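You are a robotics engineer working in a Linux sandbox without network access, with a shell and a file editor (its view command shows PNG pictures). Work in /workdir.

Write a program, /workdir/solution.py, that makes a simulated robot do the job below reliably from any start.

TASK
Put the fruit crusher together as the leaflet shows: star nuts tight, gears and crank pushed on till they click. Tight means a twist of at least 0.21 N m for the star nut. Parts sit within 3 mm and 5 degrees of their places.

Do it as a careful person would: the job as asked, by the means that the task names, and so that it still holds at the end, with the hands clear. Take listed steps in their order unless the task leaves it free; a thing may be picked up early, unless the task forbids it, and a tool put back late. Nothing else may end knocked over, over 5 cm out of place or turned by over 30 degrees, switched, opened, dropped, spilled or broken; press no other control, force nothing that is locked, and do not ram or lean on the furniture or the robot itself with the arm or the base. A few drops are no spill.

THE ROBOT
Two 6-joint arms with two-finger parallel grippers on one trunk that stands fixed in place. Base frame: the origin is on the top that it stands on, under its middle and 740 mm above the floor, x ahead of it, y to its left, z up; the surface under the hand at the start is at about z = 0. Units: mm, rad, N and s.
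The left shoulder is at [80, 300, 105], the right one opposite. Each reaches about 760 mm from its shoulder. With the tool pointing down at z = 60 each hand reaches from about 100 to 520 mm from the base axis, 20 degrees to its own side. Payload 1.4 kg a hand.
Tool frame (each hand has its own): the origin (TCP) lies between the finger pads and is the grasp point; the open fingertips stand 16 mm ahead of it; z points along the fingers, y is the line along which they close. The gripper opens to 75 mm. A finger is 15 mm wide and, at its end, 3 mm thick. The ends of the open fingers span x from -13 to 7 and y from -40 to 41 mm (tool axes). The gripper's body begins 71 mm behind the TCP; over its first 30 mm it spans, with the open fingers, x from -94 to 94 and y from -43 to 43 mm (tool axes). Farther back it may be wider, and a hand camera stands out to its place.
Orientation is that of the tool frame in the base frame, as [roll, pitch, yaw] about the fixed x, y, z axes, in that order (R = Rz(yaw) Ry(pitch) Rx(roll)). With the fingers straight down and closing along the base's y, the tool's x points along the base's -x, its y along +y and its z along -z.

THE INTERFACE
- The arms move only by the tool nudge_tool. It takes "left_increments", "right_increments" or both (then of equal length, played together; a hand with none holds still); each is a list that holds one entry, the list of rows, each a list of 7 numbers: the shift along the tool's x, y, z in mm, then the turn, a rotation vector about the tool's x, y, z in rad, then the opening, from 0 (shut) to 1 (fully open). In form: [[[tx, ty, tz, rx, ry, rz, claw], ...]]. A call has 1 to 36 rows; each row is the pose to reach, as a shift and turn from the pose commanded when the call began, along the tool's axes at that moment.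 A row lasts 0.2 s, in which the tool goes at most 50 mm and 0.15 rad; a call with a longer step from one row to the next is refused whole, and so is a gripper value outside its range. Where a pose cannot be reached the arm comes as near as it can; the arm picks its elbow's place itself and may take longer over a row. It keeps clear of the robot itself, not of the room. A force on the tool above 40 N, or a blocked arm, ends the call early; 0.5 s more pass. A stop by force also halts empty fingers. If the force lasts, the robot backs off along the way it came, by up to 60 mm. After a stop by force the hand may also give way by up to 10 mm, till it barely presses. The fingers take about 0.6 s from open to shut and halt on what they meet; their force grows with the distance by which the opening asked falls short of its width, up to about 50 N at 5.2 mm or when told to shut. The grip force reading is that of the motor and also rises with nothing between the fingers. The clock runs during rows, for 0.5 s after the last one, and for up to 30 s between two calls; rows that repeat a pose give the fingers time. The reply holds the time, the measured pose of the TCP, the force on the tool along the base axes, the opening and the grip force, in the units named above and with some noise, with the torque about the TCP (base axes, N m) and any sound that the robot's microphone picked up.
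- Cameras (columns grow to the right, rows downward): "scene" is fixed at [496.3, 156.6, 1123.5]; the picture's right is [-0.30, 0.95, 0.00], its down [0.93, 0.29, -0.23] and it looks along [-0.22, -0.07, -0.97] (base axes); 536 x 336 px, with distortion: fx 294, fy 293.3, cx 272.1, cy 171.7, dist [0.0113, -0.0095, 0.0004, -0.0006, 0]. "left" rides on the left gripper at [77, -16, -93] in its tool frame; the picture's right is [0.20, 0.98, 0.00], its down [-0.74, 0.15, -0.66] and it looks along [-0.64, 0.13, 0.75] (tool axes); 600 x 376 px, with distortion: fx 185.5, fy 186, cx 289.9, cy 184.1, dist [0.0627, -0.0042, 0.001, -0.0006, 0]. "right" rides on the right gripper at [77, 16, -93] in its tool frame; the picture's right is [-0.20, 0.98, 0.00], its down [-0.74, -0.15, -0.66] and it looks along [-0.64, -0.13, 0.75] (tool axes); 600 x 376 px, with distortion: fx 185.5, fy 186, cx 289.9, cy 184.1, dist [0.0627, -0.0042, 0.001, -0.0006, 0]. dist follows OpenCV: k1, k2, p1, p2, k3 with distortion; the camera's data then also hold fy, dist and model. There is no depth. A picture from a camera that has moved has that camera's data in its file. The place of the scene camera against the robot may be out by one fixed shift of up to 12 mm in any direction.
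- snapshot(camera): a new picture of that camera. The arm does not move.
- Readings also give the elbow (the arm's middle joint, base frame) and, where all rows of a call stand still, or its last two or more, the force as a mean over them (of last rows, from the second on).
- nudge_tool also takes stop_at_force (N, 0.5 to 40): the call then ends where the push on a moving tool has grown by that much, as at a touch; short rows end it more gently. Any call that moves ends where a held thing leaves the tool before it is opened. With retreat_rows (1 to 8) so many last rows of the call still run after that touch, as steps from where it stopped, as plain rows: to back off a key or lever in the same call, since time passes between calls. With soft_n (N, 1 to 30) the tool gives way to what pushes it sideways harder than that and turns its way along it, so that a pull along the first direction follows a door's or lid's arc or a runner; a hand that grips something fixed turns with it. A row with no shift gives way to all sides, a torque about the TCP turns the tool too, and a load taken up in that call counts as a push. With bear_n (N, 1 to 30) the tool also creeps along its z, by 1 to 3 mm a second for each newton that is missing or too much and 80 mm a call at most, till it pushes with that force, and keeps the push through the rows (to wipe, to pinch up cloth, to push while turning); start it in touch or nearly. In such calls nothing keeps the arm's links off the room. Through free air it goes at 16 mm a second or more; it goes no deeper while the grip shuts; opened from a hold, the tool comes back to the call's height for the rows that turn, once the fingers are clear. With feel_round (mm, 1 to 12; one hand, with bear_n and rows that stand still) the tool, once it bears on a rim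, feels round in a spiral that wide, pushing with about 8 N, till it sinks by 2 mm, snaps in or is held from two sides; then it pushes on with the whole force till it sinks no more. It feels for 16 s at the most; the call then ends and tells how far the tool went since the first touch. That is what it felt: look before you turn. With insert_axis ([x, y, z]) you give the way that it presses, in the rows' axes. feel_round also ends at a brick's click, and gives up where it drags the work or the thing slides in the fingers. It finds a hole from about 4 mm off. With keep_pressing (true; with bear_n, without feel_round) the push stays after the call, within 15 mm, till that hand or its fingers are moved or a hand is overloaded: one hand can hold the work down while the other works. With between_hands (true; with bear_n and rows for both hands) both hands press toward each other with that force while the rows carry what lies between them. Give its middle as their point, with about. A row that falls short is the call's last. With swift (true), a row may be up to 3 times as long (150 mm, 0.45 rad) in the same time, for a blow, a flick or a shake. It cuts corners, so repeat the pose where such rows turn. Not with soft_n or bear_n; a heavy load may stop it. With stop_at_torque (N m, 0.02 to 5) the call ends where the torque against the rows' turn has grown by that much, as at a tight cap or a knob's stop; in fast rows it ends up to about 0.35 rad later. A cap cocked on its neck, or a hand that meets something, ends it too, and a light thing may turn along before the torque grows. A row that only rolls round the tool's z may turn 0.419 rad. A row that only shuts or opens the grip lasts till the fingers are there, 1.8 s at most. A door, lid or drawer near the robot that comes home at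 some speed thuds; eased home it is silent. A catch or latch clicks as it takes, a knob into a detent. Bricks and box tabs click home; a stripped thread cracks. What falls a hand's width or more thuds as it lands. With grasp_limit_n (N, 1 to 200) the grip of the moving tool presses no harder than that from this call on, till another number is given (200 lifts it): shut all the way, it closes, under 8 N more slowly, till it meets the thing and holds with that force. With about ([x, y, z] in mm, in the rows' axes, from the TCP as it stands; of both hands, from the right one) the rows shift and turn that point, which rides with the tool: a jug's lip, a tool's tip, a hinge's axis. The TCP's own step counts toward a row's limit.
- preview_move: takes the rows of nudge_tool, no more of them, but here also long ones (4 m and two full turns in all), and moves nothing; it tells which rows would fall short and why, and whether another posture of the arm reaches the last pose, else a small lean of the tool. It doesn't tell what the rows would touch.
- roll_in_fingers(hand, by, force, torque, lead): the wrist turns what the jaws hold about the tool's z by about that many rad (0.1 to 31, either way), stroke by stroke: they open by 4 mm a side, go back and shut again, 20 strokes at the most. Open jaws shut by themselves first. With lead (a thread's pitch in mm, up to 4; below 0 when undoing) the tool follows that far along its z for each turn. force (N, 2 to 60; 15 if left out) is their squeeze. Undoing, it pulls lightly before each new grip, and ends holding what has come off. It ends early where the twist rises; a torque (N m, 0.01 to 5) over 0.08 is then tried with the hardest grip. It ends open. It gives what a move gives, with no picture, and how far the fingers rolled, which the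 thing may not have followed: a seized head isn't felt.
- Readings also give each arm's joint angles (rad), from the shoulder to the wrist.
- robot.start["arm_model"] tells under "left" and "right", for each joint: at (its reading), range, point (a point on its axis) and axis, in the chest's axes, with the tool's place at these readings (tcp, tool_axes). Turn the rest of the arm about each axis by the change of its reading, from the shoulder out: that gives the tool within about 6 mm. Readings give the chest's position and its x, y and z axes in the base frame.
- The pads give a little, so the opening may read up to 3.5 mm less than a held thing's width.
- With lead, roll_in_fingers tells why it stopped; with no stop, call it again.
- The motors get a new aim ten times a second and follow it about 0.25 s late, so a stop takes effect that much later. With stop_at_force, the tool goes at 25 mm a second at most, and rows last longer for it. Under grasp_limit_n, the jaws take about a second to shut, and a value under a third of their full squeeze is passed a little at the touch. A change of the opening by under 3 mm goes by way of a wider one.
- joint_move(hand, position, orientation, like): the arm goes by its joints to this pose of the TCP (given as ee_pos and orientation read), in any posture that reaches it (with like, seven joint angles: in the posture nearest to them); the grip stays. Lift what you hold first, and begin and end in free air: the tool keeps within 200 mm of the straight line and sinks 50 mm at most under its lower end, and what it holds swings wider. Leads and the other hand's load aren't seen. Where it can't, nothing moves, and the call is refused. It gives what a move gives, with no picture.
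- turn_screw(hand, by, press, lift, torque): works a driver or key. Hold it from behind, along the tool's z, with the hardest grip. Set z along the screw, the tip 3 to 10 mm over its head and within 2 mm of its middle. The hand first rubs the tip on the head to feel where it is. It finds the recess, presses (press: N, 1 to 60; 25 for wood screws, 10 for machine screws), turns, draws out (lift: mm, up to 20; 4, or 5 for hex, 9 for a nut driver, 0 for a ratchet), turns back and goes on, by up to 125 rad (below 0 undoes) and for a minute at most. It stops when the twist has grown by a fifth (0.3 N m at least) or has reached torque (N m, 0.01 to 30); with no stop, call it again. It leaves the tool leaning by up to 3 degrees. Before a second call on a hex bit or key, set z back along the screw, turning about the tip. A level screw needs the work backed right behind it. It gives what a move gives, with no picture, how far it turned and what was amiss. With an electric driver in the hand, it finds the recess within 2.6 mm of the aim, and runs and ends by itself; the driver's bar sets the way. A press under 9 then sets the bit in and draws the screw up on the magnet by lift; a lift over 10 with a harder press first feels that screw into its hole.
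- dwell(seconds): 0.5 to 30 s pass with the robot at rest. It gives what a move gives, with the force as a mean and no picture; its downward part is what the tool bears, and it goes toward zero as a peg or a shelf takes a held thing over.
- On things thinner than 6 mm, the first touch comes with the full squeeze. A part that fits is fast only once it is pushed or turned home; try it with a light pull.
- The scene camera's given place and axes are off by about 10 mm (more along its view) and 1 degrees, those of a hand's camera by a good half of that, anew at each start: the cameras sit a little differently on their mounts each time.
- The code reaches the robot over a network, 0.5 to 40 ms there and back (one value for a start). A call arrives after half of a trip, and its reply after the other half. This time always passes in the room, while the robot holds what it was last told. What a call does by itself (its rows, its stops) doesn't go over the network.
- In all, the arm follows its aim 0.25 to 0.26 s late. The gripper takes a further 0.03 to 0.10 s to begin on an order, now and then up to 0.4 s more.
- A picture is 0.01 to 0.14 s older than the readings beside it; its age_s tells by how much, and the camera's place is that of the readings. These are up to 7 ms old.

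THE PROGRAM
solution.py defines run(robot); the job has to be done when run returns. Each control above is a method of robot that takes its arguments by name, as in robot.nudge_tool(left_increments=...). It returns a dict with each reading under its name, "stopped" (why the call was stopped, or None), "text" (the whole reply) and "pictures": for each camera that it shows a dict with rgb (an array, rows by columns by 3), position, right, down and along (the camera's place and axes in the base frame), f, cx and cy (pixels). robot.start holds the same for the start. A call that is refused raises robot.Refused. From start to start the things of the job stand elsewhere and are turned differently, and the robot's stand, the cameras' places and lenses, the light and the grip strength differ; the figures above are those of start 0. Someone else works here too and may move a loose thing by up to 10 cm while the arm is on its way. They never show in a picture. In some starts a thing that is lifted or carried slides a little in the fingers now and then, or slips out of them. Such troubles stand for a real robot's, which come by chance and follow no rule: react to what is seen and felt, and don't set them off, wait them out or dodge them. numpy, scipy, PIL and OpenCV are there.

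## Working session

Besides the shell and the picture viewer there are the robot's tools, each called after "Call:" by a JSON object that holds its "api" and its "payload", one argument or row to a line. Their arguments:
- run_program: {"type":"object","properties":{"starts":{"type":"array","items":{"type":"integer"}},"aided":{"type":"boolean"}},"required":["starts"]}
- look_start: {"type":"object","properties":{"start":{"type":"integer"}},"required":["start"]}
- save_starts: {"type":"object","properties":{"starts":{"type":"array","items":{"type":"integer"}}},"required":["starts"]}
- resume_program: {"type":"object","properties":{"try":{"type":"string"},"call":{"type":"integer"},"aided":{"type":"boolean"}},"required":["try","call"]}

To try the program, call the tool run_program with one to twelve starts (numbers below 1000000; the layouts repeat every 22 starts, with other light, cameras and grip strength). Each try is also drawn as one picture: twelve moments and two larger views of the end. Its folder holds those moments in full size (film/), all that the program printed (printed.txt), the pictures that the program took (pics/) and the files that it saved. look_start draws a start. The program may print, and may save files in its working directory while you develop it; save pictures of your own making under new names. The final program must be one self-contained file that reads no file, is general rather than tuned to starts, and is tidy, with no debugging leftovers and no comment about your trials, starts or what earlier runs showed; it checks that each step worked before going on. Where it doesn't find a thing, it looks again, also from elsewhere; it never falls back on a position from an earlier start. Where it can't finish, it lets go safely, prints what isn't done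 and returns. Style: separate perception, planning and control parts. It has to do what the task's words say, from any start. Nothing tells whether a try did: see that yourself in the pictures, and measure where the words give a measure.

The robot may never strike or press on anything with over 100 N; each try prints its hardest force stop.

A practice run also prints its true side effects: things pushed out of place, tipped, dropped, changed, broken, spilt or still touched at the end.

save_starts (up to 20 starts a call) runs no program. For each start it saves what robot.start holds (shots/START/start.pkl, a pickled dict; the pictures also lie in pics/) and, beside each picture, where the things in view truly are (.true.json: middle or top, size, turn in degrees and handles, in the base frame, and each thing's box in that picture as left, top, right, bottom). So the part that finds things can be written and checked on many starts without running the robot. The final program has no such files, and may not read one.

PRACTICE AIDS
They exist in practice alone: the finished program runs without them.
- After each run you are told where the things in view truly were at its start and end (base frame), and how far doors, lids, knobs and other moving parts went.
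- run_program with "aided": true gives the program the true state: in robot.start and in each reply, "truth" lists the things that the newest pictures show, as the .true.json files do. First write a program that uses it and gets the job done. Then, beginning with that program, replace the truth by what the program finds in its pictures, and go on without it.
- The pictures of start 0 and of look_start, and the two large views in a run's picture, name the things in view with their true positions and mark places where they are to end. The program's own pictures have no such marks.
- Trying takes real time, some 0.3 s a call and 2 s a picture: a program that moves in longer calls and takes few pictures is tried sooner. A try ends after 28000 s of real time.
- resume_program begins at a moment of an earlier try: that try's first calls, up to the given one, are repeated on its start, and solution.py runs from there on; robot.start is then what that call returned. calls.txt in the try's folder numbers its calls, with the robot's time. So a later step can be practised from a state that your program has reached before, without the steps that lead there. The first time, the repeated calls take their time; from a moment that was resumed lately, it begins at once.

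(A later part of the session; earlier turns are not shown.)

```bash
cd /workdir/src; cat a_geometry.py b_solids.py c_models.py
```

```text
"""Assembles the fruit crusher: dish, bearings, rollers, hopper, star nuts, gears, crank."""
import functools
import itertools
import math
from dataclasses import dataclass, field

import cv2
import numpy as np
from scipy.sparse.csgraph import dijkstra
from scipy.spatial.transform import Rotation

cv2.setNumThreads(1)

# ======================================================================
# Geometry: poses are 4 x 4 matrices, lengths are mm, angles are rad
# ======================================================================

X, Y, Z = np.eye(3)
PI = math.pi
DEG = PI / 180


def unit(v):
    v = np.asarray(v, float)
    return v / np.maximum(np.linalg.norm(v, axis=-1, keepdims=True), 1e-12)


def norm(v):
    return float(np.linalg.norm(v))


def wrap(angle, period=2 * PI):
    return (angle + period / 2) % period - period / 2


def pose(rotation=None, position=(0, 0, 0)):
    t = np.eye(4)
    if rotation is not None:
        t[:3, :3] = rotation
    t[:3, 3] = position
    return t


def shift(x=0.0, y=0.0, z=0.0):
    return pose(None, (x, y, z))


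def turn(vector):
    return pose(cv2.Rodrigues(np.asarray(vector, float))[0])


def turn_about(axis, angles):
    """Turns about axis number 0, 1 or 2: one pose for each of the angles."""
    i, j = (axis + 1) % 3, (axis + 2) % 3
    t = np.zeros(np.shape(angles) + (4, 4))
    t[..., axis, axis] = t[..., 3, 3] = 1
    t[..., i, i] = t[..., j, j] = np.cos(angles)
    t[..., j, i] = np.sin(angles)
    t[..., i, j] = -t[..., j, i]
    return t


rot_x, rot_y, rot_z = (functools.partial(turn_about, axis) for axis in range(3))


def inverse(t):
    return np.linalg.inv(t)


def apply(t, points):
    """The points, moved by a pose or by each of a stack of poses."""
    points = np.asarray(points, float)
    offset = t[..., :3, 3] if points.ndim == 1 else t[..., None, :3, 3]
    return points @ np.swapaxes(t[..., :3, :3], -1, -2) + offset


def rotation_vector(t):
    r = t[:3, :3]
    v = np.array([r[2, 1] - r[1, 2], r[0, 2] - r[2, 0], r[1, 0] - r[0, 1]]) / 2
    sine, cosine = math.sqrt(v @ v), (r[0, 0] + r[1, 1] + r[2, 2] - 1) / 2
    if cosine < -0.9:
        return Rotation.from_matrix(r).as_rotvec()
    return v * (math.atan2(sine, cosine) / sine if sine > 1e-9 else 1.0)


def from_twist(v):
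    """The pose that is shifted by v[:3] and turned by the rotation vector v[3:]."""
    t = turn(v[3:])
    t[:3, 3] = v[:3]
    return t


def to_twist(t):
    return np.concatenate([t[:3, 3], rotation_vector(t)])


def adjoint(t):
    """Carries small twists from the axes of t into the axes that t is given in."""
    r, (x, y, z) = t[:3, :3], t[:3, 3]
    a = np.zeros((6, 6))
    a[:3, :3] = a[3:, 3:] = r
    a[:3, 3:] = np.array([[0, -z, y], [z, 0, -x], [-y, x, 0]]) @ r
    return a


def difference(a, b):
    """Distance and angle between two poses."""
    v = to_twist(inverse(a) @ b)
    return norm(v[:3]), norm(v[3:])


def between(a, b, fraction):
    return a @ from_twist(to_twist(inverse(a) @ b) * fraction)


def moved(t, offset):
    """The pose t (or a stack of them), shifted along the axes that it is given in."""
    t = t.copy()
    t[..., :3, 3] += offset
    return t


def turned(t, vector, about):
    """The pose t, turned by a rotation vector about a point."""
    return shift(*about) @ turn(vector) @ shift(*-np.asarray(about)) @ t


def axes_pose(z, x, position=(0, 0, 0)):
    """The pose with this z axis whose x axis is nearest to x."""
    z = unit(z)
    x = unit(np.asarray(x, float) - z * np.dot(x, z))
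    return pose(np.column_stack([x, np.cross(z, x), z]), position)


def heading(angle):
    return np.array([math.cos(angle), math.sin(angle), 0.0])


def yaw_of(v):
    return math.atan2(v[1], v[0])


def angle_between(a, b):
    return math.acos(np.clip(unit(a) @ unit(b), -1, 1))


def turn_onto(a, b):
    """The shortest rotation vector that takes direction a to direction b."""
    return unit(np.cross(a, b)) * angle_between(a, b)


# ======================================================================
# Shapes: every thing is a union of convex solids
# ======================================================================

class Solid:
    """The convex solid between two polygons with equally many corners.

    A smooth one shows no edges along its side; crispness weighs its edges in a fit.
    """

    def __init__(self, first, second, tint=None, smooth=False, crispness=1.0):
        a, b, n = np.array(first, float), np.array(second, float), len(first)
        self.first, self.second, self.tint, self.crispness = a, b, tint, crispness
        self.corners = np.vstack([a, b])
        a_next, b_next = np.roll(a, -1, 0), np.roll(b, -1, 0)
        normals = unit(np.vstack([np.cross(b_next - a, b - a_next),
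                                  np.cross(a - a[0], a_next - a[0]).sum(0),
                                  np.cross(b - b[0], b_next - b[0]).sum(0)]))
        middles = np.vstack([(a + a_next + b + b_next) / 4, a.mean(0), b.mean(0)])
        self.normals = normals * np.sign(((middles - self.corners.mean(0)) * normals).sum(1))[:, None]
        self.offsets = (self.normals * middles).sum(1)
        side = np.arange(n)
        self.starts, self.ends = np.vstack([a, b, a]), np.vstack([a_next, b_next, b])
        self.faces = np.vstack([np.c_[side, side * 0 + n], np.c_[side, side * 0 + n + 1], np.c_[side, side - 1] % n])
        self.sharp = np.r_[np.ones(2 * n, bool), np.full(n, not smooth)]

    def skin(self, spacing):
        """Points all over the surface, no farther apart than spacing."""
        def patch(p, q, r, s):
            u = np.linspace(0, 1, int(max(norm(q - p), norm(s - r)) / spacing) + 2)[:, None, None]
            v = np.linspace(0, 1, int(max(norm(r - p), norm(s - q)) / spacing) + 2)[:, None]
            return ((p + u * (q - p)) * (1 - v) + (r + u * (s - r)) * v).reshape(-1, 3)

        a, b = self.first, self.second
        sides = [patch(a[i - 1], a[i], b[i - 1], b[i]) for i in range(len(a))]
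        caps = [patch(c[i], c[i + 1], c[-1 - i], c[-2 - i]) for c in (a, b) for i in range((len(a) - 1) // 2)]
        return np.vstack(sides + caps)


def prism(outline, z0, z1, top=None, **look):
    top = outline if top is None else top
    return Solid(np.c_[outline, np.full(len(outline), z0)], np.c_[top, np.full(len(top), z1)], **look)


def rectangle(x0, x1, y0, y1):
    return np.array([[x0, y0], [x1, y0], [x1, y1], [x0, y1]], float)


def rounded(half_x, half_y, radius):
    return np.array([np.array([sx * (half_x - radius), sy * (half_y - radius)]) + radius * heading(a)[:2]
                     for k, (sx, sy) in enumerate(((1, 1), (-1, 1), (-1, -1), (1, -1)))
                     for a in (k + np.array([0, 0.5, 1])) * PI / 2])


def box(x0, x1, y0, y1, z0, z1, **look):
    return prism(rectangle(x0, x1, y0, y1), z0, z1, **look)


def circle(radius, corners):
    a = np.arange(corners) * 2 * PI / corners
    return 2 * radius / (1 + math.cos(PI / corners)) * np.c_[np.cos(a), np.sin(a)]


def cylinder(radius, z0, z1, top_radius=None, at=(0, 0), corners=16, **look):
    return prism(circle(radius, corners) + at, z0, z1, circle(top_radius or radius, corners) + at,
                 smooth=True, **look)


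def walls(inner, outer, z0, z1, inner_top=None, outer_top=None, **look):
    """The solids that fill the space between two closed outlines."""
    inner_top = inner if inner_top is None else inner_top
    outer_top = outer if outer_top is None else outer_top
    return [prism([inner[i - 1], inner[i], outer[i], outer[i - 1]], z0, z1,
                  [inner_top[i - 1], inner_top[i], outer_top[i], outer_top[i - 1]], **look)
            for i in range(len(inner))]


@dataclass
class Edges:
    """Points along edges, with the normals of the two faces that meet at each."""
    points: np.ndarray
    directions: np.ndarray
    normals: np.ndarray
    lengths: np.ndarray
    sharp: np.ndarray
    crispness: np.ndarray
    tints: np.ndarray

    def __getitem__(self, which):
        return Edges(*(values[which] for values in vars(self).values()))

    @staticmethod
    def joined(parts):
        return Edges(*(np.concatenate(values) for values in zip(*(vars(p).values() for p in parts))))

    @staticmethod
    def of_solid(solid, spacing):
        spans = solid.ends - solid.starts
        lengths = np.linalg.norm(spans, axis=1)
        counts = np.maximum(np.round(lengths / spacing), 1).astype(int)
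        edge = np.repeat(np.arange(len(spans)), counts)
        fraction = np.concatenate([(np.arange(n) + 0.5) / n for n in counts])
        return Edges(solid.starts[edge] + fraction[:, None] * spans[edge], unit(spans)[edge],
                     solid.normals[solid.faces][edge], (lengths / counts)[edge], solid.sharp[edge],
                     np.full(len(edge), solid.crispness), np.full(len(edge), TINTS.index(solid.tint)))

    @staticmethod
    def of_hole(x, y, z, radius, facing):
        """The rim of a hole in a face that looks along +z or -z."""
        a = np.arange(16) * PI / 8
        return Edges(np.c_[x + radius * np.cos(a), y + radius * np.sin(a), np.full(16, z)],
                     np.c_[-np.sin(a), np.cos(a), 0 * a], np.tile(facing * Z, (16, 2, 1)),
                     np.full(16, radius * PI / 8), np.ones(16, bool), np.ones(16), np.zeros(16, int))


TINTS = [None, "green", "brass", "white", "black", "red", "grey", "board"]


class Shape:
    """Solids and holes, with edge points for fitting and skin points for clearance."""

    def __init__(self, solids, spacing, holes=()):
        self.solids, self.spacing, self.holes = solids, spacing, holes
        self.corners = np.vstack([s.corners for s in solids])
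        self.low, self.high = self.corners.min(0), self.corners.max(0)
        self.middle = (self.low + self.high) / 2
        self.radius = np.linalg.norm(self.corners - self.middle, axis=1).max()
        self.planes = [np.array([np.c_[s.normals, -s.offsets] for s in solids if len(s.normals) == n], np.float32)
                       for n in sorted({len(s.normals) for s in solids})]

    def _distances(self, points):
        """For each solid, a lower bound of each point's distance to it; below zero inside."""
        columns = np.vstack([points.T, np.ones(len(points))]).astype(np.float32)
        return np.vstack([(planes.reshape(-1, 4) @ columns).reshape(*planes.shape[:2], -1).max(1)
                          for planes in self.planes])

    def outside_by(self, points):
        return self._distances(points).min(0)

    def edges(self):
        """All edges but those that are buried, or are only a seam in a flat face."""
        edges = Edges.joined([Edges.of_solid(s, self.spacing) for s in self.solids])
        first, across = edges.normals[:, 0], np.cross(edges.directions, edges.normals[:, 0])
        filled = sum(self.outside_by(edges.points + 0.2 * (math.cos(a) * first + math.sin(a) * across)) < 1e-3
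                     for a in (np.arange(16) + 0.5) * PI / 8)
        alone = (self._distances(edges.points) < 0.05).sum(0) == 1
        creases = edges[(filled < 15) & (alone | (np.abs(filled - 8) > 1))]
        return Edges.joined([creases] + [Edges.of_hole(*hole) for hole in self.holes])

    @functools.cache
    def skin(self, spacing):
        """Points all over the outside, about that far apart."""
        points = np.vstack([self.corners] + [s.skin(spacing) for s in self.solids])
        points = points[self.outside_by(points) > -0.1]
        return points[np.unique(np.floor(points / (0.7 * spacing)), axis=0, return_index=True)[1]]

    def hides(self, eye, points, margin):
        """Which points lie behind the shape, grown by margin, as seen from the eye."""
        rays = points - eye
        along = np.clip(rays @ (self.middle - eye) / (rays * rays).sum(1), 0, 1)
        near = np.linalg.norm(eye + along[:, None] * rays - self.middle, axis=1) < self.radius + 2 * abs(margin)
        if near.any():
            columns, hit = rays[near].T.astype(np.float32), False
            for planes in self.planes:
                rate = (planes[..., :3].reshape(-1, 3) @ columns).reshape(*planes.shape[:2], -1) + np.float32(1e-7)
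                crossing = (margin - planes @ np.append(eye, 1)).astype(np.float32)[..., None] / rate
                enters = np.where(rate < 0, crossing, 0).max(1)
                leaves = np.where(rate > 0, crossing, 1).min(1)
                hit = hit | (np.maximum(enters, 0) < np.minimum(leaves, 1)).any(0)
            near[near] = hit
        return near

    def edges_seen_from(self, eye):
        """The edges that are in sight, and which of them lie on an outline."""
        edges = self.edges
        facing = np.einsum("nkj,nj->nk", edges.normals, eye - edges.points) > 0
        outline = facing[:, 0] != facing[:, 1]
        index = np.flatnonzero(outline | (edges.sharp & facing[:, 0]))
        index = index[~self.hides(eye, edges.points[index], -0.08)]
        return edges[index], outline[index]


# ======================================================================
# Models of the crusher's parts and of the hands
# ======================================================================

BOARD_TOP = 12.0
WALL_MIDDLE, WALL_TOP, SLOT_FLOOR, SLOT_X = 56.15, 104.3, 69.0, 22.0
STUD_X, STUD_TOP, AXLE_HEIGHT, PLATE = 95.0, 116.0, 82.0, 2.0
COLLAR, SHORT_END, LONG_END = 68.0, 88.0, 107.0
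SIGNS = (1, -1)


def span(sign, a, b):
    return sorted((sign * a, sign * b))


def frame_shape():
    """x runs along the frame, y toward the side of the gears."""
    solids = [box(-108, 108, -75, 75, 0, 7, tint="green")]
    for s in SIGNS:
        y = span(s, 50.3, 62)
        solids += [box(-105.3, 105.3, *y, 7, SLOT_FLOOR, tint="green"),
                   box(*span(s, 85, 105.3), -50.3, 50.3, 94, WALL_TOP, tint="green"),
                   box(*span(s, 68.5, 72.5), -50.3, 50.3, 7, 13, tint="green"),
                   cylinder(3.15, WALL_TOP, STUD_TOP, at=(s * STUD_X, 0), corners=12)]
        solids += [box(*x, *y, SLOT_FLOOR, WALL_TOP, tint="green")
                   for x in ((-105.3, -32.65), (-11.35, 11.35), (32.65, 105.3))]
    return Shape(solids, 3.0)


def board_shape():
    """The origin lies in the middle of the top. The far edge does not stand out from the table's rim."""
    shape = Shape([box(-165, 165, -430, 430, -BOARD_TOP, 0, tint="board")], 8.0)
    shape.edges = shape.edges[shape.edges.points[:, 0] < 160]
    return shape


def dish_shape():
    solids = walls(rounded(59.7, 40, 3.5), rounded(62.2, 42.5, 6), 0, 36, rounded(62.5, 43.5, 3.5),
                   rounded(65, 46, 6), tint="white", smooth=True)
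    return Shape(solids + [prism(rounded(59.7, 40, 3.5), 0, 2.5, tint="white", smooth=True, crispness=0.2)], 2.5)


def bearing_shape():
    """x runs through the fork, z up along its prongs."""
    solids = [box(-8.6, 8.6, -5.4, 5.4, 0, 8, tint="brass")]
    for s in SIGNS:
        prong = [(s * 5.4, 0), (s * 10, 0), (s * 10, 34), (s * 7.8, 34), (s * 5.4, 31)]
        solids.append(Solid([(-8.6, y, z) for y, z in prong], [(8.6, y, z) for y, z in prong], tint="brass"))
        solids += [box(*span(k, 6.5, 8.6), *span(s, 10, 13.1), 0, 34, tint="brass") for k in SIGNS]
    return Shape(solids, 1.2)


def roller_shape(tint, end):
    """z runs from the middle toward the drive end."""
    return Shape([cylinder(19.8, -46.5, 46.5, corners=24, tint=tint, crispness=0.6),
                  cylinder(5, -67, -46.5, corners=12), cylinder(5, 46.5, end, corners=12),
                  cylinder(6.7, COLLAR - 2, COLLAR, corners=12, crispness=0.3)], 1.6)


def hopper_shape():
    def outline(x, y):
        return rectangle(-x, x, -y, y)

    throat = outline(33.8, 43.5)
    solids = walls(throat, outline(107, 61.6), 0, PLATE, tint="grey")
    solids += walls(throat, outline(36.3, 46), PLATE, 68, outline(53.8, 65.7), outline(56.3, 68.2), tint="grey")
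    return Shape(solids, 3.0, [(s * STUD_X, 0, PLATE, 4.5, 1) for s in SIGNS])


def nut_shape():
    """The origin lies at the mouth of the thread; a lobe points along x."""
    lobes = [cylinder(5.5, 10.7, 23, at=9.5 * heading(k * PI / 3)[:2], corners=12, tint="black") for k in range(6)]
    return Shape([cylinder(9.2, 0, 10.7, tint="brass"), cylinder(13.3, 10.7, 23, corners=12, tint="black")] + lobes,
                 1.2, [(0, 0, 0, 3.3, -1)])


def gear_shape(tint):
    """The origin lies at the mouth of the bore on the flat side; z points to the hub."""
    return Shape([cylinder(21.8, 0, 8, corners=24, tint=tint, crispness=0.5), cylinder(11, 8, 20, tint=tint)],
                 1.3, [(0, 0, 20, 5.2, 1), (0, 0, 0, 5.2, -1)])


def crank_shape():
    """The origin lies at the mouth of the bore; x points along the arm, z along the handle."""
    handle = [cylinder(r0, z0, z1, r1, at=(58, 0)) for r0, z0, z1, r1 in
              ((7, 23.5, 30, 9.5), (9.5, 30, 56, 9.5), (9.5, 56, 62, 6))]
    arm = prism(rounded(38.2, 8.9, 2.5) + (28.8, 0), 16.5, 23.5, tint="red", smooth=True)
    return Shape([cylinder(10, 0, 16.5), arm] + handle, 1.4, [(0, 0, 0, 5.2, -1)])


def finger_solids(sign, gap):
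    """One finger in the tool's axes, from rows of: z, far edge, inner face, outer face."""
    rows = ((16, -3.6, -0.4, 2.9), (4, -17.3, 0.3, 5.0), (-5, -25.5, 0.8, 6.5), (-12, -31.7, 1.2, 8.3),
            (-35, -52, 2.5, 17.9), (-60.7, -76, 3.9, 28.6), (-71, -76, 3.9, 28.6))
    cuts = [[(x, sign * (gap / 2 + y), z) for x, y in ((far, inner), (5.8, inner), (5.8, outer), (far, outer))]
            for z, far, inner, outer in rows]
    return [Solid(a, b, tint="black") for a, b in zip(cuts, cuts[1:])]


def open_fingers_shape():
    """Both fingers, fully open, with only the edges that the hand's own camera sees well."""
    shape = Shape(finger_solids(1, FULL_GAP) + finger_solids(-1, FULL_GAP), 1.5)
    edges = Edges.joined([Edges.of_solid(s, 1.5) for s in shape.solids])
    x, z = edges.points[:, 0], edges.points[:, 2]
    shape.edges = edges[((np.abs(edges.directions[:, 2]) > 0.3) | (z > 15.9)) & (z > np.where(x > 0, -60, -35))]
    return shape


def palm_shape():
    return Shape([box(-94, 6, -46, 46, -100, -71), box(-76, 6, -40, 40, -71, -66),
                  cylinder(34, -170, -100, at=(-44, 0), corners=8)], 5.0)


def camera_shape(side):
    stalk = Solid([(-12, y, z) for y, z in rectangle(-5, 5, -120, -110)],
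                  [(80, y - 16 * side, z) for y, z in rectangle(-5, 5, -113, -103)])
    return Shape([stalk, cylinder(21, -122, -80, at=(85, -17 * side), corners=8)], 4.0)


FULL_GAP = 75.0
FINGERS = [Shape(finger_solids(s, 0), 1.6) for s in SIGNS]
PALM = palm_shape()
BLOCK = Shape([box(92, 118, 337, 363, 0, 14)], 3.0)
LINK_SHAPES = {1: Shape([box(-38, 38, -45, 45, -35, 300)], 20.0), 2: Shape([box(-95, -15, -38, 38, 0, 280)], 20.0),
               3: Shape([box(-80, 35, -38, 38, 10, 110)], 20.0)}
```

```bash
cd /workdir/src; cat d_kinds.py e_kinematics.py f_belief.py g_world.py
```

```text
# ======================================================================
# The kinds of parts: how each may lie, and how it may be held
# ======================================================================

PAD = np.array([(5.8, 0, 16), (-3.6, 0, 16), (-17.3, 0, 4), (-31.7, 0, -12), (5.8, 0, -12)])
PAD_MIDDLE = np.array([-4, 0, 5])


@dataclass
class Grip:
    """The tool's pose in a part's axes; only some grips are fit for mounting the part."""
    tool: np.ndarray
    width: float
    cost: float
    mounts: bool


def grid(xs, ys, zs):
    return np.stack(np.meshgrid(xs, ys, zs, indexing="ij"), -1).reshape(-1, 3).astype(float)


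def pinches(patch, across, width, down, degrees, fences=(), mounts=True, cost=0.0):
    """Grips that close along across and cover the patch as well as the fences allow.

    The fingers come along down, turned about across by each of the degrees. A fence (n, d) keeps them at n.p >= d.
    """
    middle, offsets = patch.mean(0), grid(np.arange(-18, 6), 0, np.arange(-6, 19))
    grips = []
    for sign, angle in itertools.product(SIGNS, degrees):
        axes = turn(unit(across) * angle * DEG) @ axes_pose(down, np.cross(sign * np.asarray(across), down))
        x, _, z = np.moveaxis((patch - middle) @ axes[:3, :3] + offsets[:, None], -1, 0)
        inside = np.min([5.8 - x, 16 - z, 0.66 * (x + 3.6) + 0.75 * (16 - z), z + 12], axis=0)
        misses = 1 - np.clip(inside / 2.5, 0, 1).mean(1) + 0.004 * np.linalg.norm(offsets - PAD_MIDDLE, axis=1)
        corners = middle + (PAD - offsets[:, None]) @ axes[:3, :3].T
        for normal, least in fences:
            misses[(corners @ normal).min(1) < least] = 9
        best = misses.argmin()
        if misses[best] < 0.7:
            grips.append(Grip(moved(axes, middle) @ shift(*-offsets[best]), width, cost + 4 * misses[best], mounts))
    return grips


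def wall_pinches(rim, outward, slope, depth, places):
    """Grips on a thin wall that leans outward by slope, at places along its rim."""
    along, down = np.cross(Z, outward), -unit(Z + math.tan(slope) * outward)
    patch = rim + grid((-6, 0, 6), np.linspace(2, depth, 4), 0)[:, :2] @ np.array([along, down])
    return [grip for place in places
            for grip in pinches(patch + place * along, np.cross(down, along), 2.5, down, range(-30, 31, 15),
                                [(-down, -down @ rim - depth - 5)], cost=abs(place) / 60)]


@dataclass(eq=False)
class Kind:
    """What is known of a thing beforehand. The first of its rests is the one that it is put down in."""
    name: str
    shape: Shape
    tint: str = None
    symmetry: int = 1
    rests: tuple = (np.eye(4),)
    grips: list = ()
    weight: float = 0.3
    teeter: float = 0.0

    @property
    def small(self):
        return self.shape.radius < 40

    @property
    def patch_area(self):
        """The least and the most of the ground that the thing's tint may cover in a picture."""
        x, y, z = np.sort(self.shape.high - self.shape.low)
        return (0.1 if self.tint in ("grey", "red") else 0.2) * y * z, 3.5 * (x + y) * z

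    @property
    def patch_offset(self):
        """How far that patch's middle may lie from the thing's, as a share of its radius."""
        return 0.8 if self.tint == "grey" else 0.45

    @property
    def round(self):
        return self.symmetry > 12

    @property
    def symmetries(self):
        return rot_z(np.arange(self.symmetry) * 2 * PI / self.symmetry)

    def standing(self, rotation, x, y, z):
        """The pose with this rotation in which the thing's middle is over x, y and its foot at z."""
        middle, foot = apply(rotation, self.shape.middle), apply(rotation, self.shape.corners)[:, 2].min()
        return moved(rotation, (x - middle[0], y - middle[1], z - foot))

    def at_rest(self, placed, z):
        """The pose in which the thing comes to rest when it is let go on a level surface."""
        ups = placed[:3, :3] @ np.array([(rest @ s)[2, :3] for rest in self.rests for s in self.symmetries]).T
        rotation = turn(turn_onto(ups[:, ups[2].argmax()], Z)) @ pose(placed[:3, :3])
        return self.standing(rotation, *apply(placed, self.shape.middle)[:2], z)


def steps(first, last):
    return np.arange(first, last + 1, 7.5)


def bearing_kind():
    faces, flanges = grid(0, (-8, 8), (16, 21, 26, 31)), grid((-7.5, 7.5), 0, (8, 14, 20, 26))
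    grips = (pinches(faces, X, 17.2, -Z, steps(-45, 45), [(Z, 4)])
             + pinches(grid(0, (-8, 8), (8, 14, 20, 26)), X, 17.2, -Z, steps(-90, -30), [(Z, 3), (Y, -10.5)], cost=0.3)
             + pinches(flanges + 6 * Z, Y, 26.2, -Z, steps(-30, 30), [(Z, 5)], mounts=False)
             + pinches(flanges, Y, 26.2, -Z, steps(30, 90), [(Z, 3), (X, -6.3)], mounts=False))
    return Kind("bearing", bearing_shape(), "brass", 2, (np.eye(4), rot_y(PI / 2), rot_x(PI / 2), rot_x(PI)),
                grips, 0.6, 14 * DEG)


def roller_kind(tint, end):
    grips = [grip for depth in (2.5, 5.5)
             for grip in pinches(grid(0, (-depth, depth), (-2, 3, 8)), X, 39.6, -Y, range(-45, 46, 15),
                                 [(Y, -depth - 5)], cost=1.5 / depth)]
    return Kind(tint + " roller", roller_shape(tint, end), tint, 36, (rot_x(PI / 2),), grips, 2.0)


def nut_kind():
    flats, lobes = grid((-4.75, 4.75), 0, (13, 16, 19, 22)), grid(0, (-2, 2), (13, 16, 19, 22))
    grips = (pinches(flats, Y, 27.5, -Z, steps(-45, 45), [(Z, 4)])
             + pinches(flats, Y, 27.5, -Z, range(-45, 46, 15), [(Z, 14.5)])
             + pinches(lobes, X, 30, -Z, steps(-90, -30), [(Z, 2.5), (Y, -11)], mounts=False)
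             + pinches(lobes, X, 30, -Z, steps(-150, -90), [(-Z, -20.5), (Y, -11)], mounts=False))
    return Kind("star nut", nut_shape(), "black", 6, (np.eye(4), rot_x(92 * DEG), rot_x(69 * DEG), rot_x(PI)),
                grips, 0.3, 20 * DEG)


def gear_kind(tint):
    grips = pinches(grid(0, (-2, 2), (11, 13, 15, 17, 19)), X, 22, -Z, steps(0, 60), [(Z, 9.3)])
    return Kind(tint + " gear", gear_shape(tint), tint, 24, (np.eye(4), rot_x(PI)), grips, 0.2)


def crank_kind():
    grips = pinches(grid((-2, 2), 0, (7, 10, 13, 16)), Y, 20, -Z, steps(-75, 0), [(Z, 2.5)])
    for sign in SIGNS:
        grips += pinches(grid(58, (-2, 2), (36, 42, 48, 54)), X, 19, -Z, sign * steps(30, 90),
                         [(Z, 26), (-sign * Y, -7.3)], mounts=False)
    return Kind("crank", crank_shape(), "red", 1, (rot_y(14 * DEG), rot_x(PI / 2), rot_x(-PI / 2)),
                grips, 0.5, 14 * DEG)


BOARD = Kind("board", board_shape())
FRAME = Kind("frame", frame_shape(), "green", 2)
DISH = Kind("pulp dish", dish_shape(), "white", 2, weight=0.8,
            grips=wall_pinches(np.array([63.7, 0, 36]), X, 4.5 * DEG, 9, (-15, 0, 15)))
HOPPER = Kind("hopper", hopper_shape(), "grey", 2, weight=2.5,
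              grips=wall_pinches(np.array([55, 0, 68]), X, 16.9 * DEG, 19, (0,))
              + wall_pinches(np.array([0, 67, 68]), Y, 18.6 * DEG, 19, (0,)))
BEARING, NUT, CRANK = bearing_kind(), nut_kind(), crank_kind()
WHITE_ROLLER, BLACK_ROLLER = roller_kind("white", LONG_END), roller_kind("black", SHORT_END)
WHITE_GEAR, BLACK_GEAR = gear_kind("white"), gear_kind("black")


@dataclass(eq=False)
class Seat:
    """Where a part belongs, in the frame's axes; it gets there from travel away, along -outward."""
    name: str
    kind: Kind
    local: np.ndarray
    outward: np.ndarray
    travel: float
    part: object = None


def leaflet():
    """The seats, in the leaflet's order."""
    level = rot_x(-PI / 2)
    seats = [Seat("pulp dish", DISH, shift(z=7), Z, WALL_TOP - 7)]
    seats += [Seat("bearing", BEARING, shift(x * SLOT_X, y * WALL_MIDDLE, SLOT_FLOOR) @ rot_z(PI / 2),
                   Z, WALL_TOP - SLOT_FLOOR) for y in SIGNS for x in SIGNS]
    seats += [Seat(kind.name, kind, shift(x * SLOT_X, 0, AXLE_HEIGHT) @ level, Z, 40)
              for x, kind in ((1, WHITE_ROLLER), (-1, BLACK_ROLLER))]
    seats += [Seat("hopper", HOPPER, shift(z=WALL_TOP), Z, STUD_TOP - WALL_TOP)]
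    seats += [Seat("star nut", NUT, shift(x * STUD_X, 0, WALL_TOP + PLATE), Z, STUD_TOP - WALL_TOP - PLATE)
              for x in (-1, 1)]
    seats += [Seat(kind.name, kind, shift(x * SLOT_X, COLLAR, AXLE_HEIGHT) @ level, Y, end - COLLAR)
              for x, kind, end in ((1, WHITE_GEAR, LONG_END), (-1, BLACK_GEAR, SHORT_END))]
    return seats + [Seat("crank", CRANK, shift(SLOT_X, COLLAR + 20, AXLE_HEIGHT) @ level @ rot_z(PI / 2),
                         Y, LONG_END - COLLAR - 20)]
# ======================================================================
# The arms' kinematics
# ======================================================================

SIDES = {"left": 1.0, "right": -1.0}
JOINT_LOW = np.array([-2.583, -1.536, 0.035, -1.536, 0.035, -2.059])
JOINT_HIGH = np.array([3.019, 2.059, 3.054, 1.536, 3.107, 2.059])
UPPER_ARM, FOREARM, WRIST = np.array([0, 0, 264.0]), np.array([-60, 0, 245.0]), np.array([0, 0, 74.0])
SHOULDER_OUT, TOOL_OUT = 20.0, np.array([44, 0, 166.3])
LINK_MASSES = ((1, (0, 0, 132), 1.24), (2, (-50, 0, 125), 0.85), (3, (-40, 0, 50), 0.46),
               (4, (0, 0, 0), 0.35), (5, (5, 0, 75), 0.75))
LINK_BALLS = ((1, (0, 0, 130)), (1, (0, 0, 200)), (1, (0, 0, 264)), (2, (-45, 0, 60)), (2, (-55, 0, 120)),
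              (2, (-60, 0, 180)), (2, (-60, 0, 245)), (3, (-40, 0, 70)), (4, (0, 0, 0)))
LINK_RADIUS = 42.0


def arm_foot(side):
    return np.array([60, 300 * side, 105.0])


def link_poses(side, q):
    """The six links' poses for joint angles q, or for each of a stack of them."""
    q = np.asarray(q)
    steps = ((arm_foot(side), rot_z(-side * q[..., 0])), (SHOULDER_OUT * X, rot_y(q[..., 1])),
             (UPPER_ARM, rot_y(q[..., 2])), (FOREARM, rot_y(q[..., 3])),
             (WRIST, rot_x(-side * (q[..., 4] - PI / 2))), (0, rot_z(-side * q[..., 5])))
    return list(itertools.accumulate((moved(rotation, offset) for offset, rotation in steps), np.matmul))


def forward(side, q):
    return link_poses(side, q)[5] @ shift(*TOOL_OUT)


def joint_screws(side, q):
    """Each joint's motion as a twist about the origin, in a column."""
    links = link_poses(side, q)
    axes = np.array([link[:3, :3] @ axis for link, axis in zip(links, (-side * Z, Y, Y, Y, -side * X, -side * Z))])
    return np.hstack([np.cross([link[:3, 3] for link in links], axes), axes]).T


def tool_jacobian(side, q):
    """The TCP's shift and turn for each joint's motion, in a column."""
    return adjoint(shift(*-forward(side, q)[:3, 3])) @ joint_screws(side, q)


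def gravity_torques(side, q):
    """What the arm's weight does at each joint, in N m."""
    links, screws, torques = link_poses(side, q), joint_screws(side, q), np.zeros(6)
    for link, middle, mass in LINK_MASSES:
        x, y, _ = apply(links[link], middle)
        torques[:link + 1] += (9.81e-3 * mass * np.array([0, 0, -1, -y, x, 0]) @ screws)[:link + 1]
    return torques


def backward(side, tool):
    """The joint angles for a tool pose, or for a stack of them; NaN where the arm is too short."""
    wrist = tool[..., :3, 3] - tool[..., :3, :3] @ TOOL_OUT - arm_foot(side)
    swing = np.arctan2(wrist[..., 1], wrist[..., 0])
    rest = rot_z(-swing) @ tool
    pitch = wrap(np.arctan2(rest[..., 0, 2], rest[..., 2, 2]) - 2.1) + 2.1
    rest = rot_y(-pitch) @ rest
    yaw = np.arctan2(-rest[..., 1, 2], rest[..., 2, 2])
    rest = rot_x(-yaw) @ rest
    roll = np.arctan2(rest[..., 1, 0], rest[..., 0, 0])
    out = np.hypot(wrist[..., 0], wrist[..., 1]) - SHOULDER_OUT - WRIST[2] * np.sin(pitch)
    up = wrist[..., 2] - WRIST[2] * np.cos(pitch)
    upper, fore = norm(UPPER_ARM), norm(FOREARM)
    cosine = (out ** 2 + up ** 2 - upper ** 2 - fore ** 2) / (2 * upper * fore)
    bend = np.arccos(np.where(np.abs(cosine) <= 1, cosine, np.nan))
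    shoulder = np.arctan2(out, up) - np.arctan2(fore * np.sin(bend), upper + fore * np.cos(bend))
    elbow = bend + math.atan2(-FOREARM[0], FOREARM[2])
    return np.stack([-side * swing, shoulder, elbow, pitch - shoulder - elbow, PI / 2 - side * yaw, -side * roll], -1)


WORK_LOW = np.maximum(JOINT_LOW, [-2.2, -1.2, 0.55, -9, 0.2, -9])
WORK_HIGH = np.minimum(JOINT_HIGH, [1.9, 9, 2.75, 9, 2.95, 9])


def joint_room(q):
    """How far the joints are from the ends of their useful ranges; below zero if out of reach."""
    return np.nan_to_num(np.minimum(q - WORK_LOW, WORK_HIGH - q).min(-1), nan=-9.0)


def camera_mount(side):
    along = np.array([-0.6428, 0.1332 * side, 0.7544])
    return axes_pose(along, (0.2029 * side, 0.9792, 0), (77.4, -16 * side, -94))


# ======================================================================
# Belief: one Kalman filter over the robot's errors and the things' poses
# ======================================================================

def spread(millimetres, degrees):
    """The covariance of a twist, from standard deviations along and about the three axes."""
    return np.diag(np.r_[np.broadcast_to(millimetres, 3), np.broadcast_to(degrees, 3) * DEG] ** 2)


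def in_axes_of(t, covariance):
    """Re-expresses the covariance of a twist in the axes of t, about the same point."""
    a = adjoint(pose(t[:3, :3].T))
    return a @ covariance @ a.T


class Belief:
    def __init__(self):
        self.covariance, self.unknowns = np.zeros((0, 0)), []

    def add(self, unknown, covariance):
        unknown.index = slice(len(self.covariance), len(self.covariance) + 6)
        self.unknowns.append(unknown)
        self.covariance = np.pad(self.covariance, (0, 6))
        self.loosen(unknown, covariance)

    def loosen(self, unknown, covariance, keep=1.0):
        """Keeps that share of the unknown's error and adds a new error to it."""
        self.covariance[unknown.index] *= keep
        self.covariance[:, unknown.index] *= keep
        self.covariance[unknown.index, unknown.index] += covariance

    def covariance_of(self, jacobian):
        return jacobian @ self.covariance @ jacobian.T

    def fuse(self, jacobian, information, pull):
        """Takes in a measurement of jacobian @ errors; pull() is information @ (measured - believed)."""
        shared = self.covariance @ jacobian.T
        gain = shared @ np.linalg.inv(np.eye(6) + information @ jacobian @ shared)
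        self.covariance -= gain @ information @ shared.T
        self.covariance = (self.covariance + self.covariance.T) / 2
        done = np.zeros(len(gain))
        for _ in range(2):
            correction = gain @ (pull() + information @ jacobian @ done) - done
            done += correction
            for unknown in self.unknowns:
                unknown.correct(correction[unknown.index])


class Offsets:
    """One error for each joint of an arm."""

    def __init__(self, belief, deviations):
        self.values = np.zeros(6)
        belief.add(self, np.diag(np.square(deviations)))

    def correct(self, change):
        self.values = self.values + change


class Body:
    """A pose on a parent (None is the room), known up to a small twist in its own axes."""

    def __init__(self, belief, parent, local, covariance):
        self.belief, self.parent, self.local = belief, parent, local
        belief.add(self, covariance)

    @property
    def pose(self):
        return self.parent.pose @ self.local if self.parent else self.local

    def correct(self, change):
        self.local = self.local @ from_twist(change)

    def jacobian(self):
        """How the body moves in the room with each of the belief's errors."""
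        jacobian = self.parent.jacobian() if self.parent else np.zeros((6, len(self.belief.covariance)))
        jacobian[:, self.index] += adjoint(self.pose)
        return jacobian

    def jacobian_from(self, other):
        """How the body moves against another one, in its own axes."""
        return adjoint(inverse(self.pose)) @ (self.jacobian() - other.jacobian())

    def put(self, parent, room_pose, covariance):
        """Forgets the earlier pose."""
        self.parent, self.local = parent, inverse(parent.pose) @ room_pose if parent else room_pose
        self.belief.loosen(self, covariance, keep=0.0)


class Linkage:
    """Where an arm truly is, from the angles that its motors read."""

    SAG = np.array([0, 0.9, 1.0, 6.5, 22, 0]) * 1e-3
    PLAY = np.array([2.8, 0.5, 0.4, 0.4, 1.0, 1.3]) * 1e-3
    WOBBLE = np.array([1.5, 1.2, 1.2, 2.0, 2.0, 2.0]) * 1e-3

    def __init__(self, belief, chest, side):
        self.belief, self.side = belief, side
        self.foot = Body(belief, chest, inverse(chest.local) @ shift(*arm_foot(side)), spread(1.2, 0.15))
        self.offsets = Offsets(belief, np.array([12, 14, 14, 35, 28, 30]) * 1e-3)
        self.wobble = Offsets(belief, self.WOBBLE)
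        self.motors, self.bend = None, np.zeros(6)
        self.tool = Body(belief, self, shift(0.5, 0, 1.5), spread(0.8, 0.15))
        self.camera = Body(belief, self.tool, camera_mount(side), spread((4, 4, 6.5), 0.5))

    def read(self, motors, direction):
        """New motor angles; direction is the way each joint is being pulled, from -1 to 1."""
        if self.motors is not None:
            travel = np.abs(motors - self.motors).max()
            keep = math.exp(-travel / 0.5) * (0.95 if travel > 0.003 else 1.0)
            self.wobble.values = self.wobble.values * keep
            self.belief.loosen(self.wobble, np.diag(self.WOBBLE ** 2) * (1 - keep ** 2), keep)
        self.motors = motors
        self.bend = self.SAG * gravity_torques(self.side, motors) - self.PLAY * direction

    @property
    def errors(self):
        return self.offsets.values + self.wobble.values + self.bend

    @property
    def base(self):
        return self.foot.pose @ shift(*-arm_foot(self.side))

    @property
    def pose(self):
        return self.base @ forward(self.side, self.motors + self.errors)

    def jacobian(self):
        jacobian = self.foot.jacobian()
        screws = adjoint(self.base) @ joint_screws(self.side, self.motors + self.errors)
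        jacobian[:, self.offsets.index] += screws
        jacobian[:, self.wobble.index] += screws
        return jacobian

    def links_at(self, motors):
        base = self.base
        return [base @ link for link in link_poses(self.side, motors + self.errors)]

    def tool_at(self, motors):
        return self.base @ forward(self.side, motors + self.errors) @ self.tool.local

    def motors_for(self, tool):
        return backward(self.side, inverse(self.base) @ tool @ inverse(self.tool.local)) - self.errors


# ======================================================================
# The world as the robot believes it to be
# ======================================================================

WORK_AREA = ((100, 545), (-620, 700))


def about_middle(shape, room_pose, covariance):
    """The covariance of a shape's twist, from one in the room's axes about its middle."""
    a = adjoint(shift(*shape.middle) @ pose(room_pose[:3, :3].T))
    return a @ covariance @ a.T


class Thing(Body):
    def __init__(self, belief, kind):
        super().__init__(belief, None, np.eye(4), np.zeros((6, 6)))
        self.kind, self.shape, self.known = kind, kind.shape, False

    @property
    def middle(self):
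        return apply(self.pose, self.shape.middle)

    def put(self, parent, room_pose, covariance):
        super().put(parent, room_pose, covariance)
        self.known = True

    def about_middle(self, room_pose, covariance):
        return about_middle(self.shape, room_pose, covariance)


class Hand(Linkage):
    """An arm with its gripper."""

    def __init__(self, belief, chest, name):
        super().__init__(belief, chest, SIDES[name])
        self.name, self.camera_shape = name, camera_shape(SIDES[name])
        self.gap, self.held = FULL_GAP, None

    def fingers(self, tool, gap):
        return [(finger, tool @ shift(y=sign * gap / 2)) for finger, sign in zip(FINGERS, SIGNS)]

    def bodies(self):
        """The shapes of the whole arm, each with its pose."""
        tool, links = self.tool.pose, self.links_at(self.motors)
        return (self.fingers(tool, self.gap) + [(PALM, tool), (self.camera_shape, tool)]
                + [(shape, links[k]) for k, shape in LINK_SHAPES.items()])


class World:
    def __init__(self):
        self.belief = Belief()
        chest = Body(self.belief, None, shift(z=105) @ rot_y(-1 * DEG), spread((5, 4, 3.5), (0.6, 1.0, 1.3)))
        self.hands = [Hand(self.belief, chest, name) for name in SIDES]
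        self.things = []
        self.board, self.frame = self.add(BOARD), self.add(FRAME)
        self.board.local = shift(np.mean(WORK_AREA[0]), 0, BOARD_TOP)

    def add(self, kind):
        self.things.append(Thing(self.belief, kind))
        return self.things[-1]

    def other(self, hand):
        return self.hands[hand is self.hands[0]]

    def beyond_board(self, point):
        """How far a point lies beyond the board's nearest edge, and the way out over that edge."""
        local = apply(inverse(self.board.pose), point)[:2]
        beyond = np.abs(local) - self.board.shape.high[:2]
        return beyond.max(), self.board.pose[:3, beyond.argmax()] * np.sign(local[beyond.argmax()])

    def ground(self, point):
        return BOARD_TOP if not self.board.known or self.beyond_board(point)[0] < 0 else 0.0

    def has_room(self, shape, placed):
        """Whether the shape stays out of the known things."""
        points = apply(placed, shape.skin(shape.radius / 4))
        return all(thing.shape.outside_by(apply(inverse(thing.pose), points)).min() > -3 for thing in self.things
                   if thing.known and thing is not self.board
                   and norm(thing.middle - apply(placed, shape.middle)) < thing.shape.radius + shape.radius)
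```

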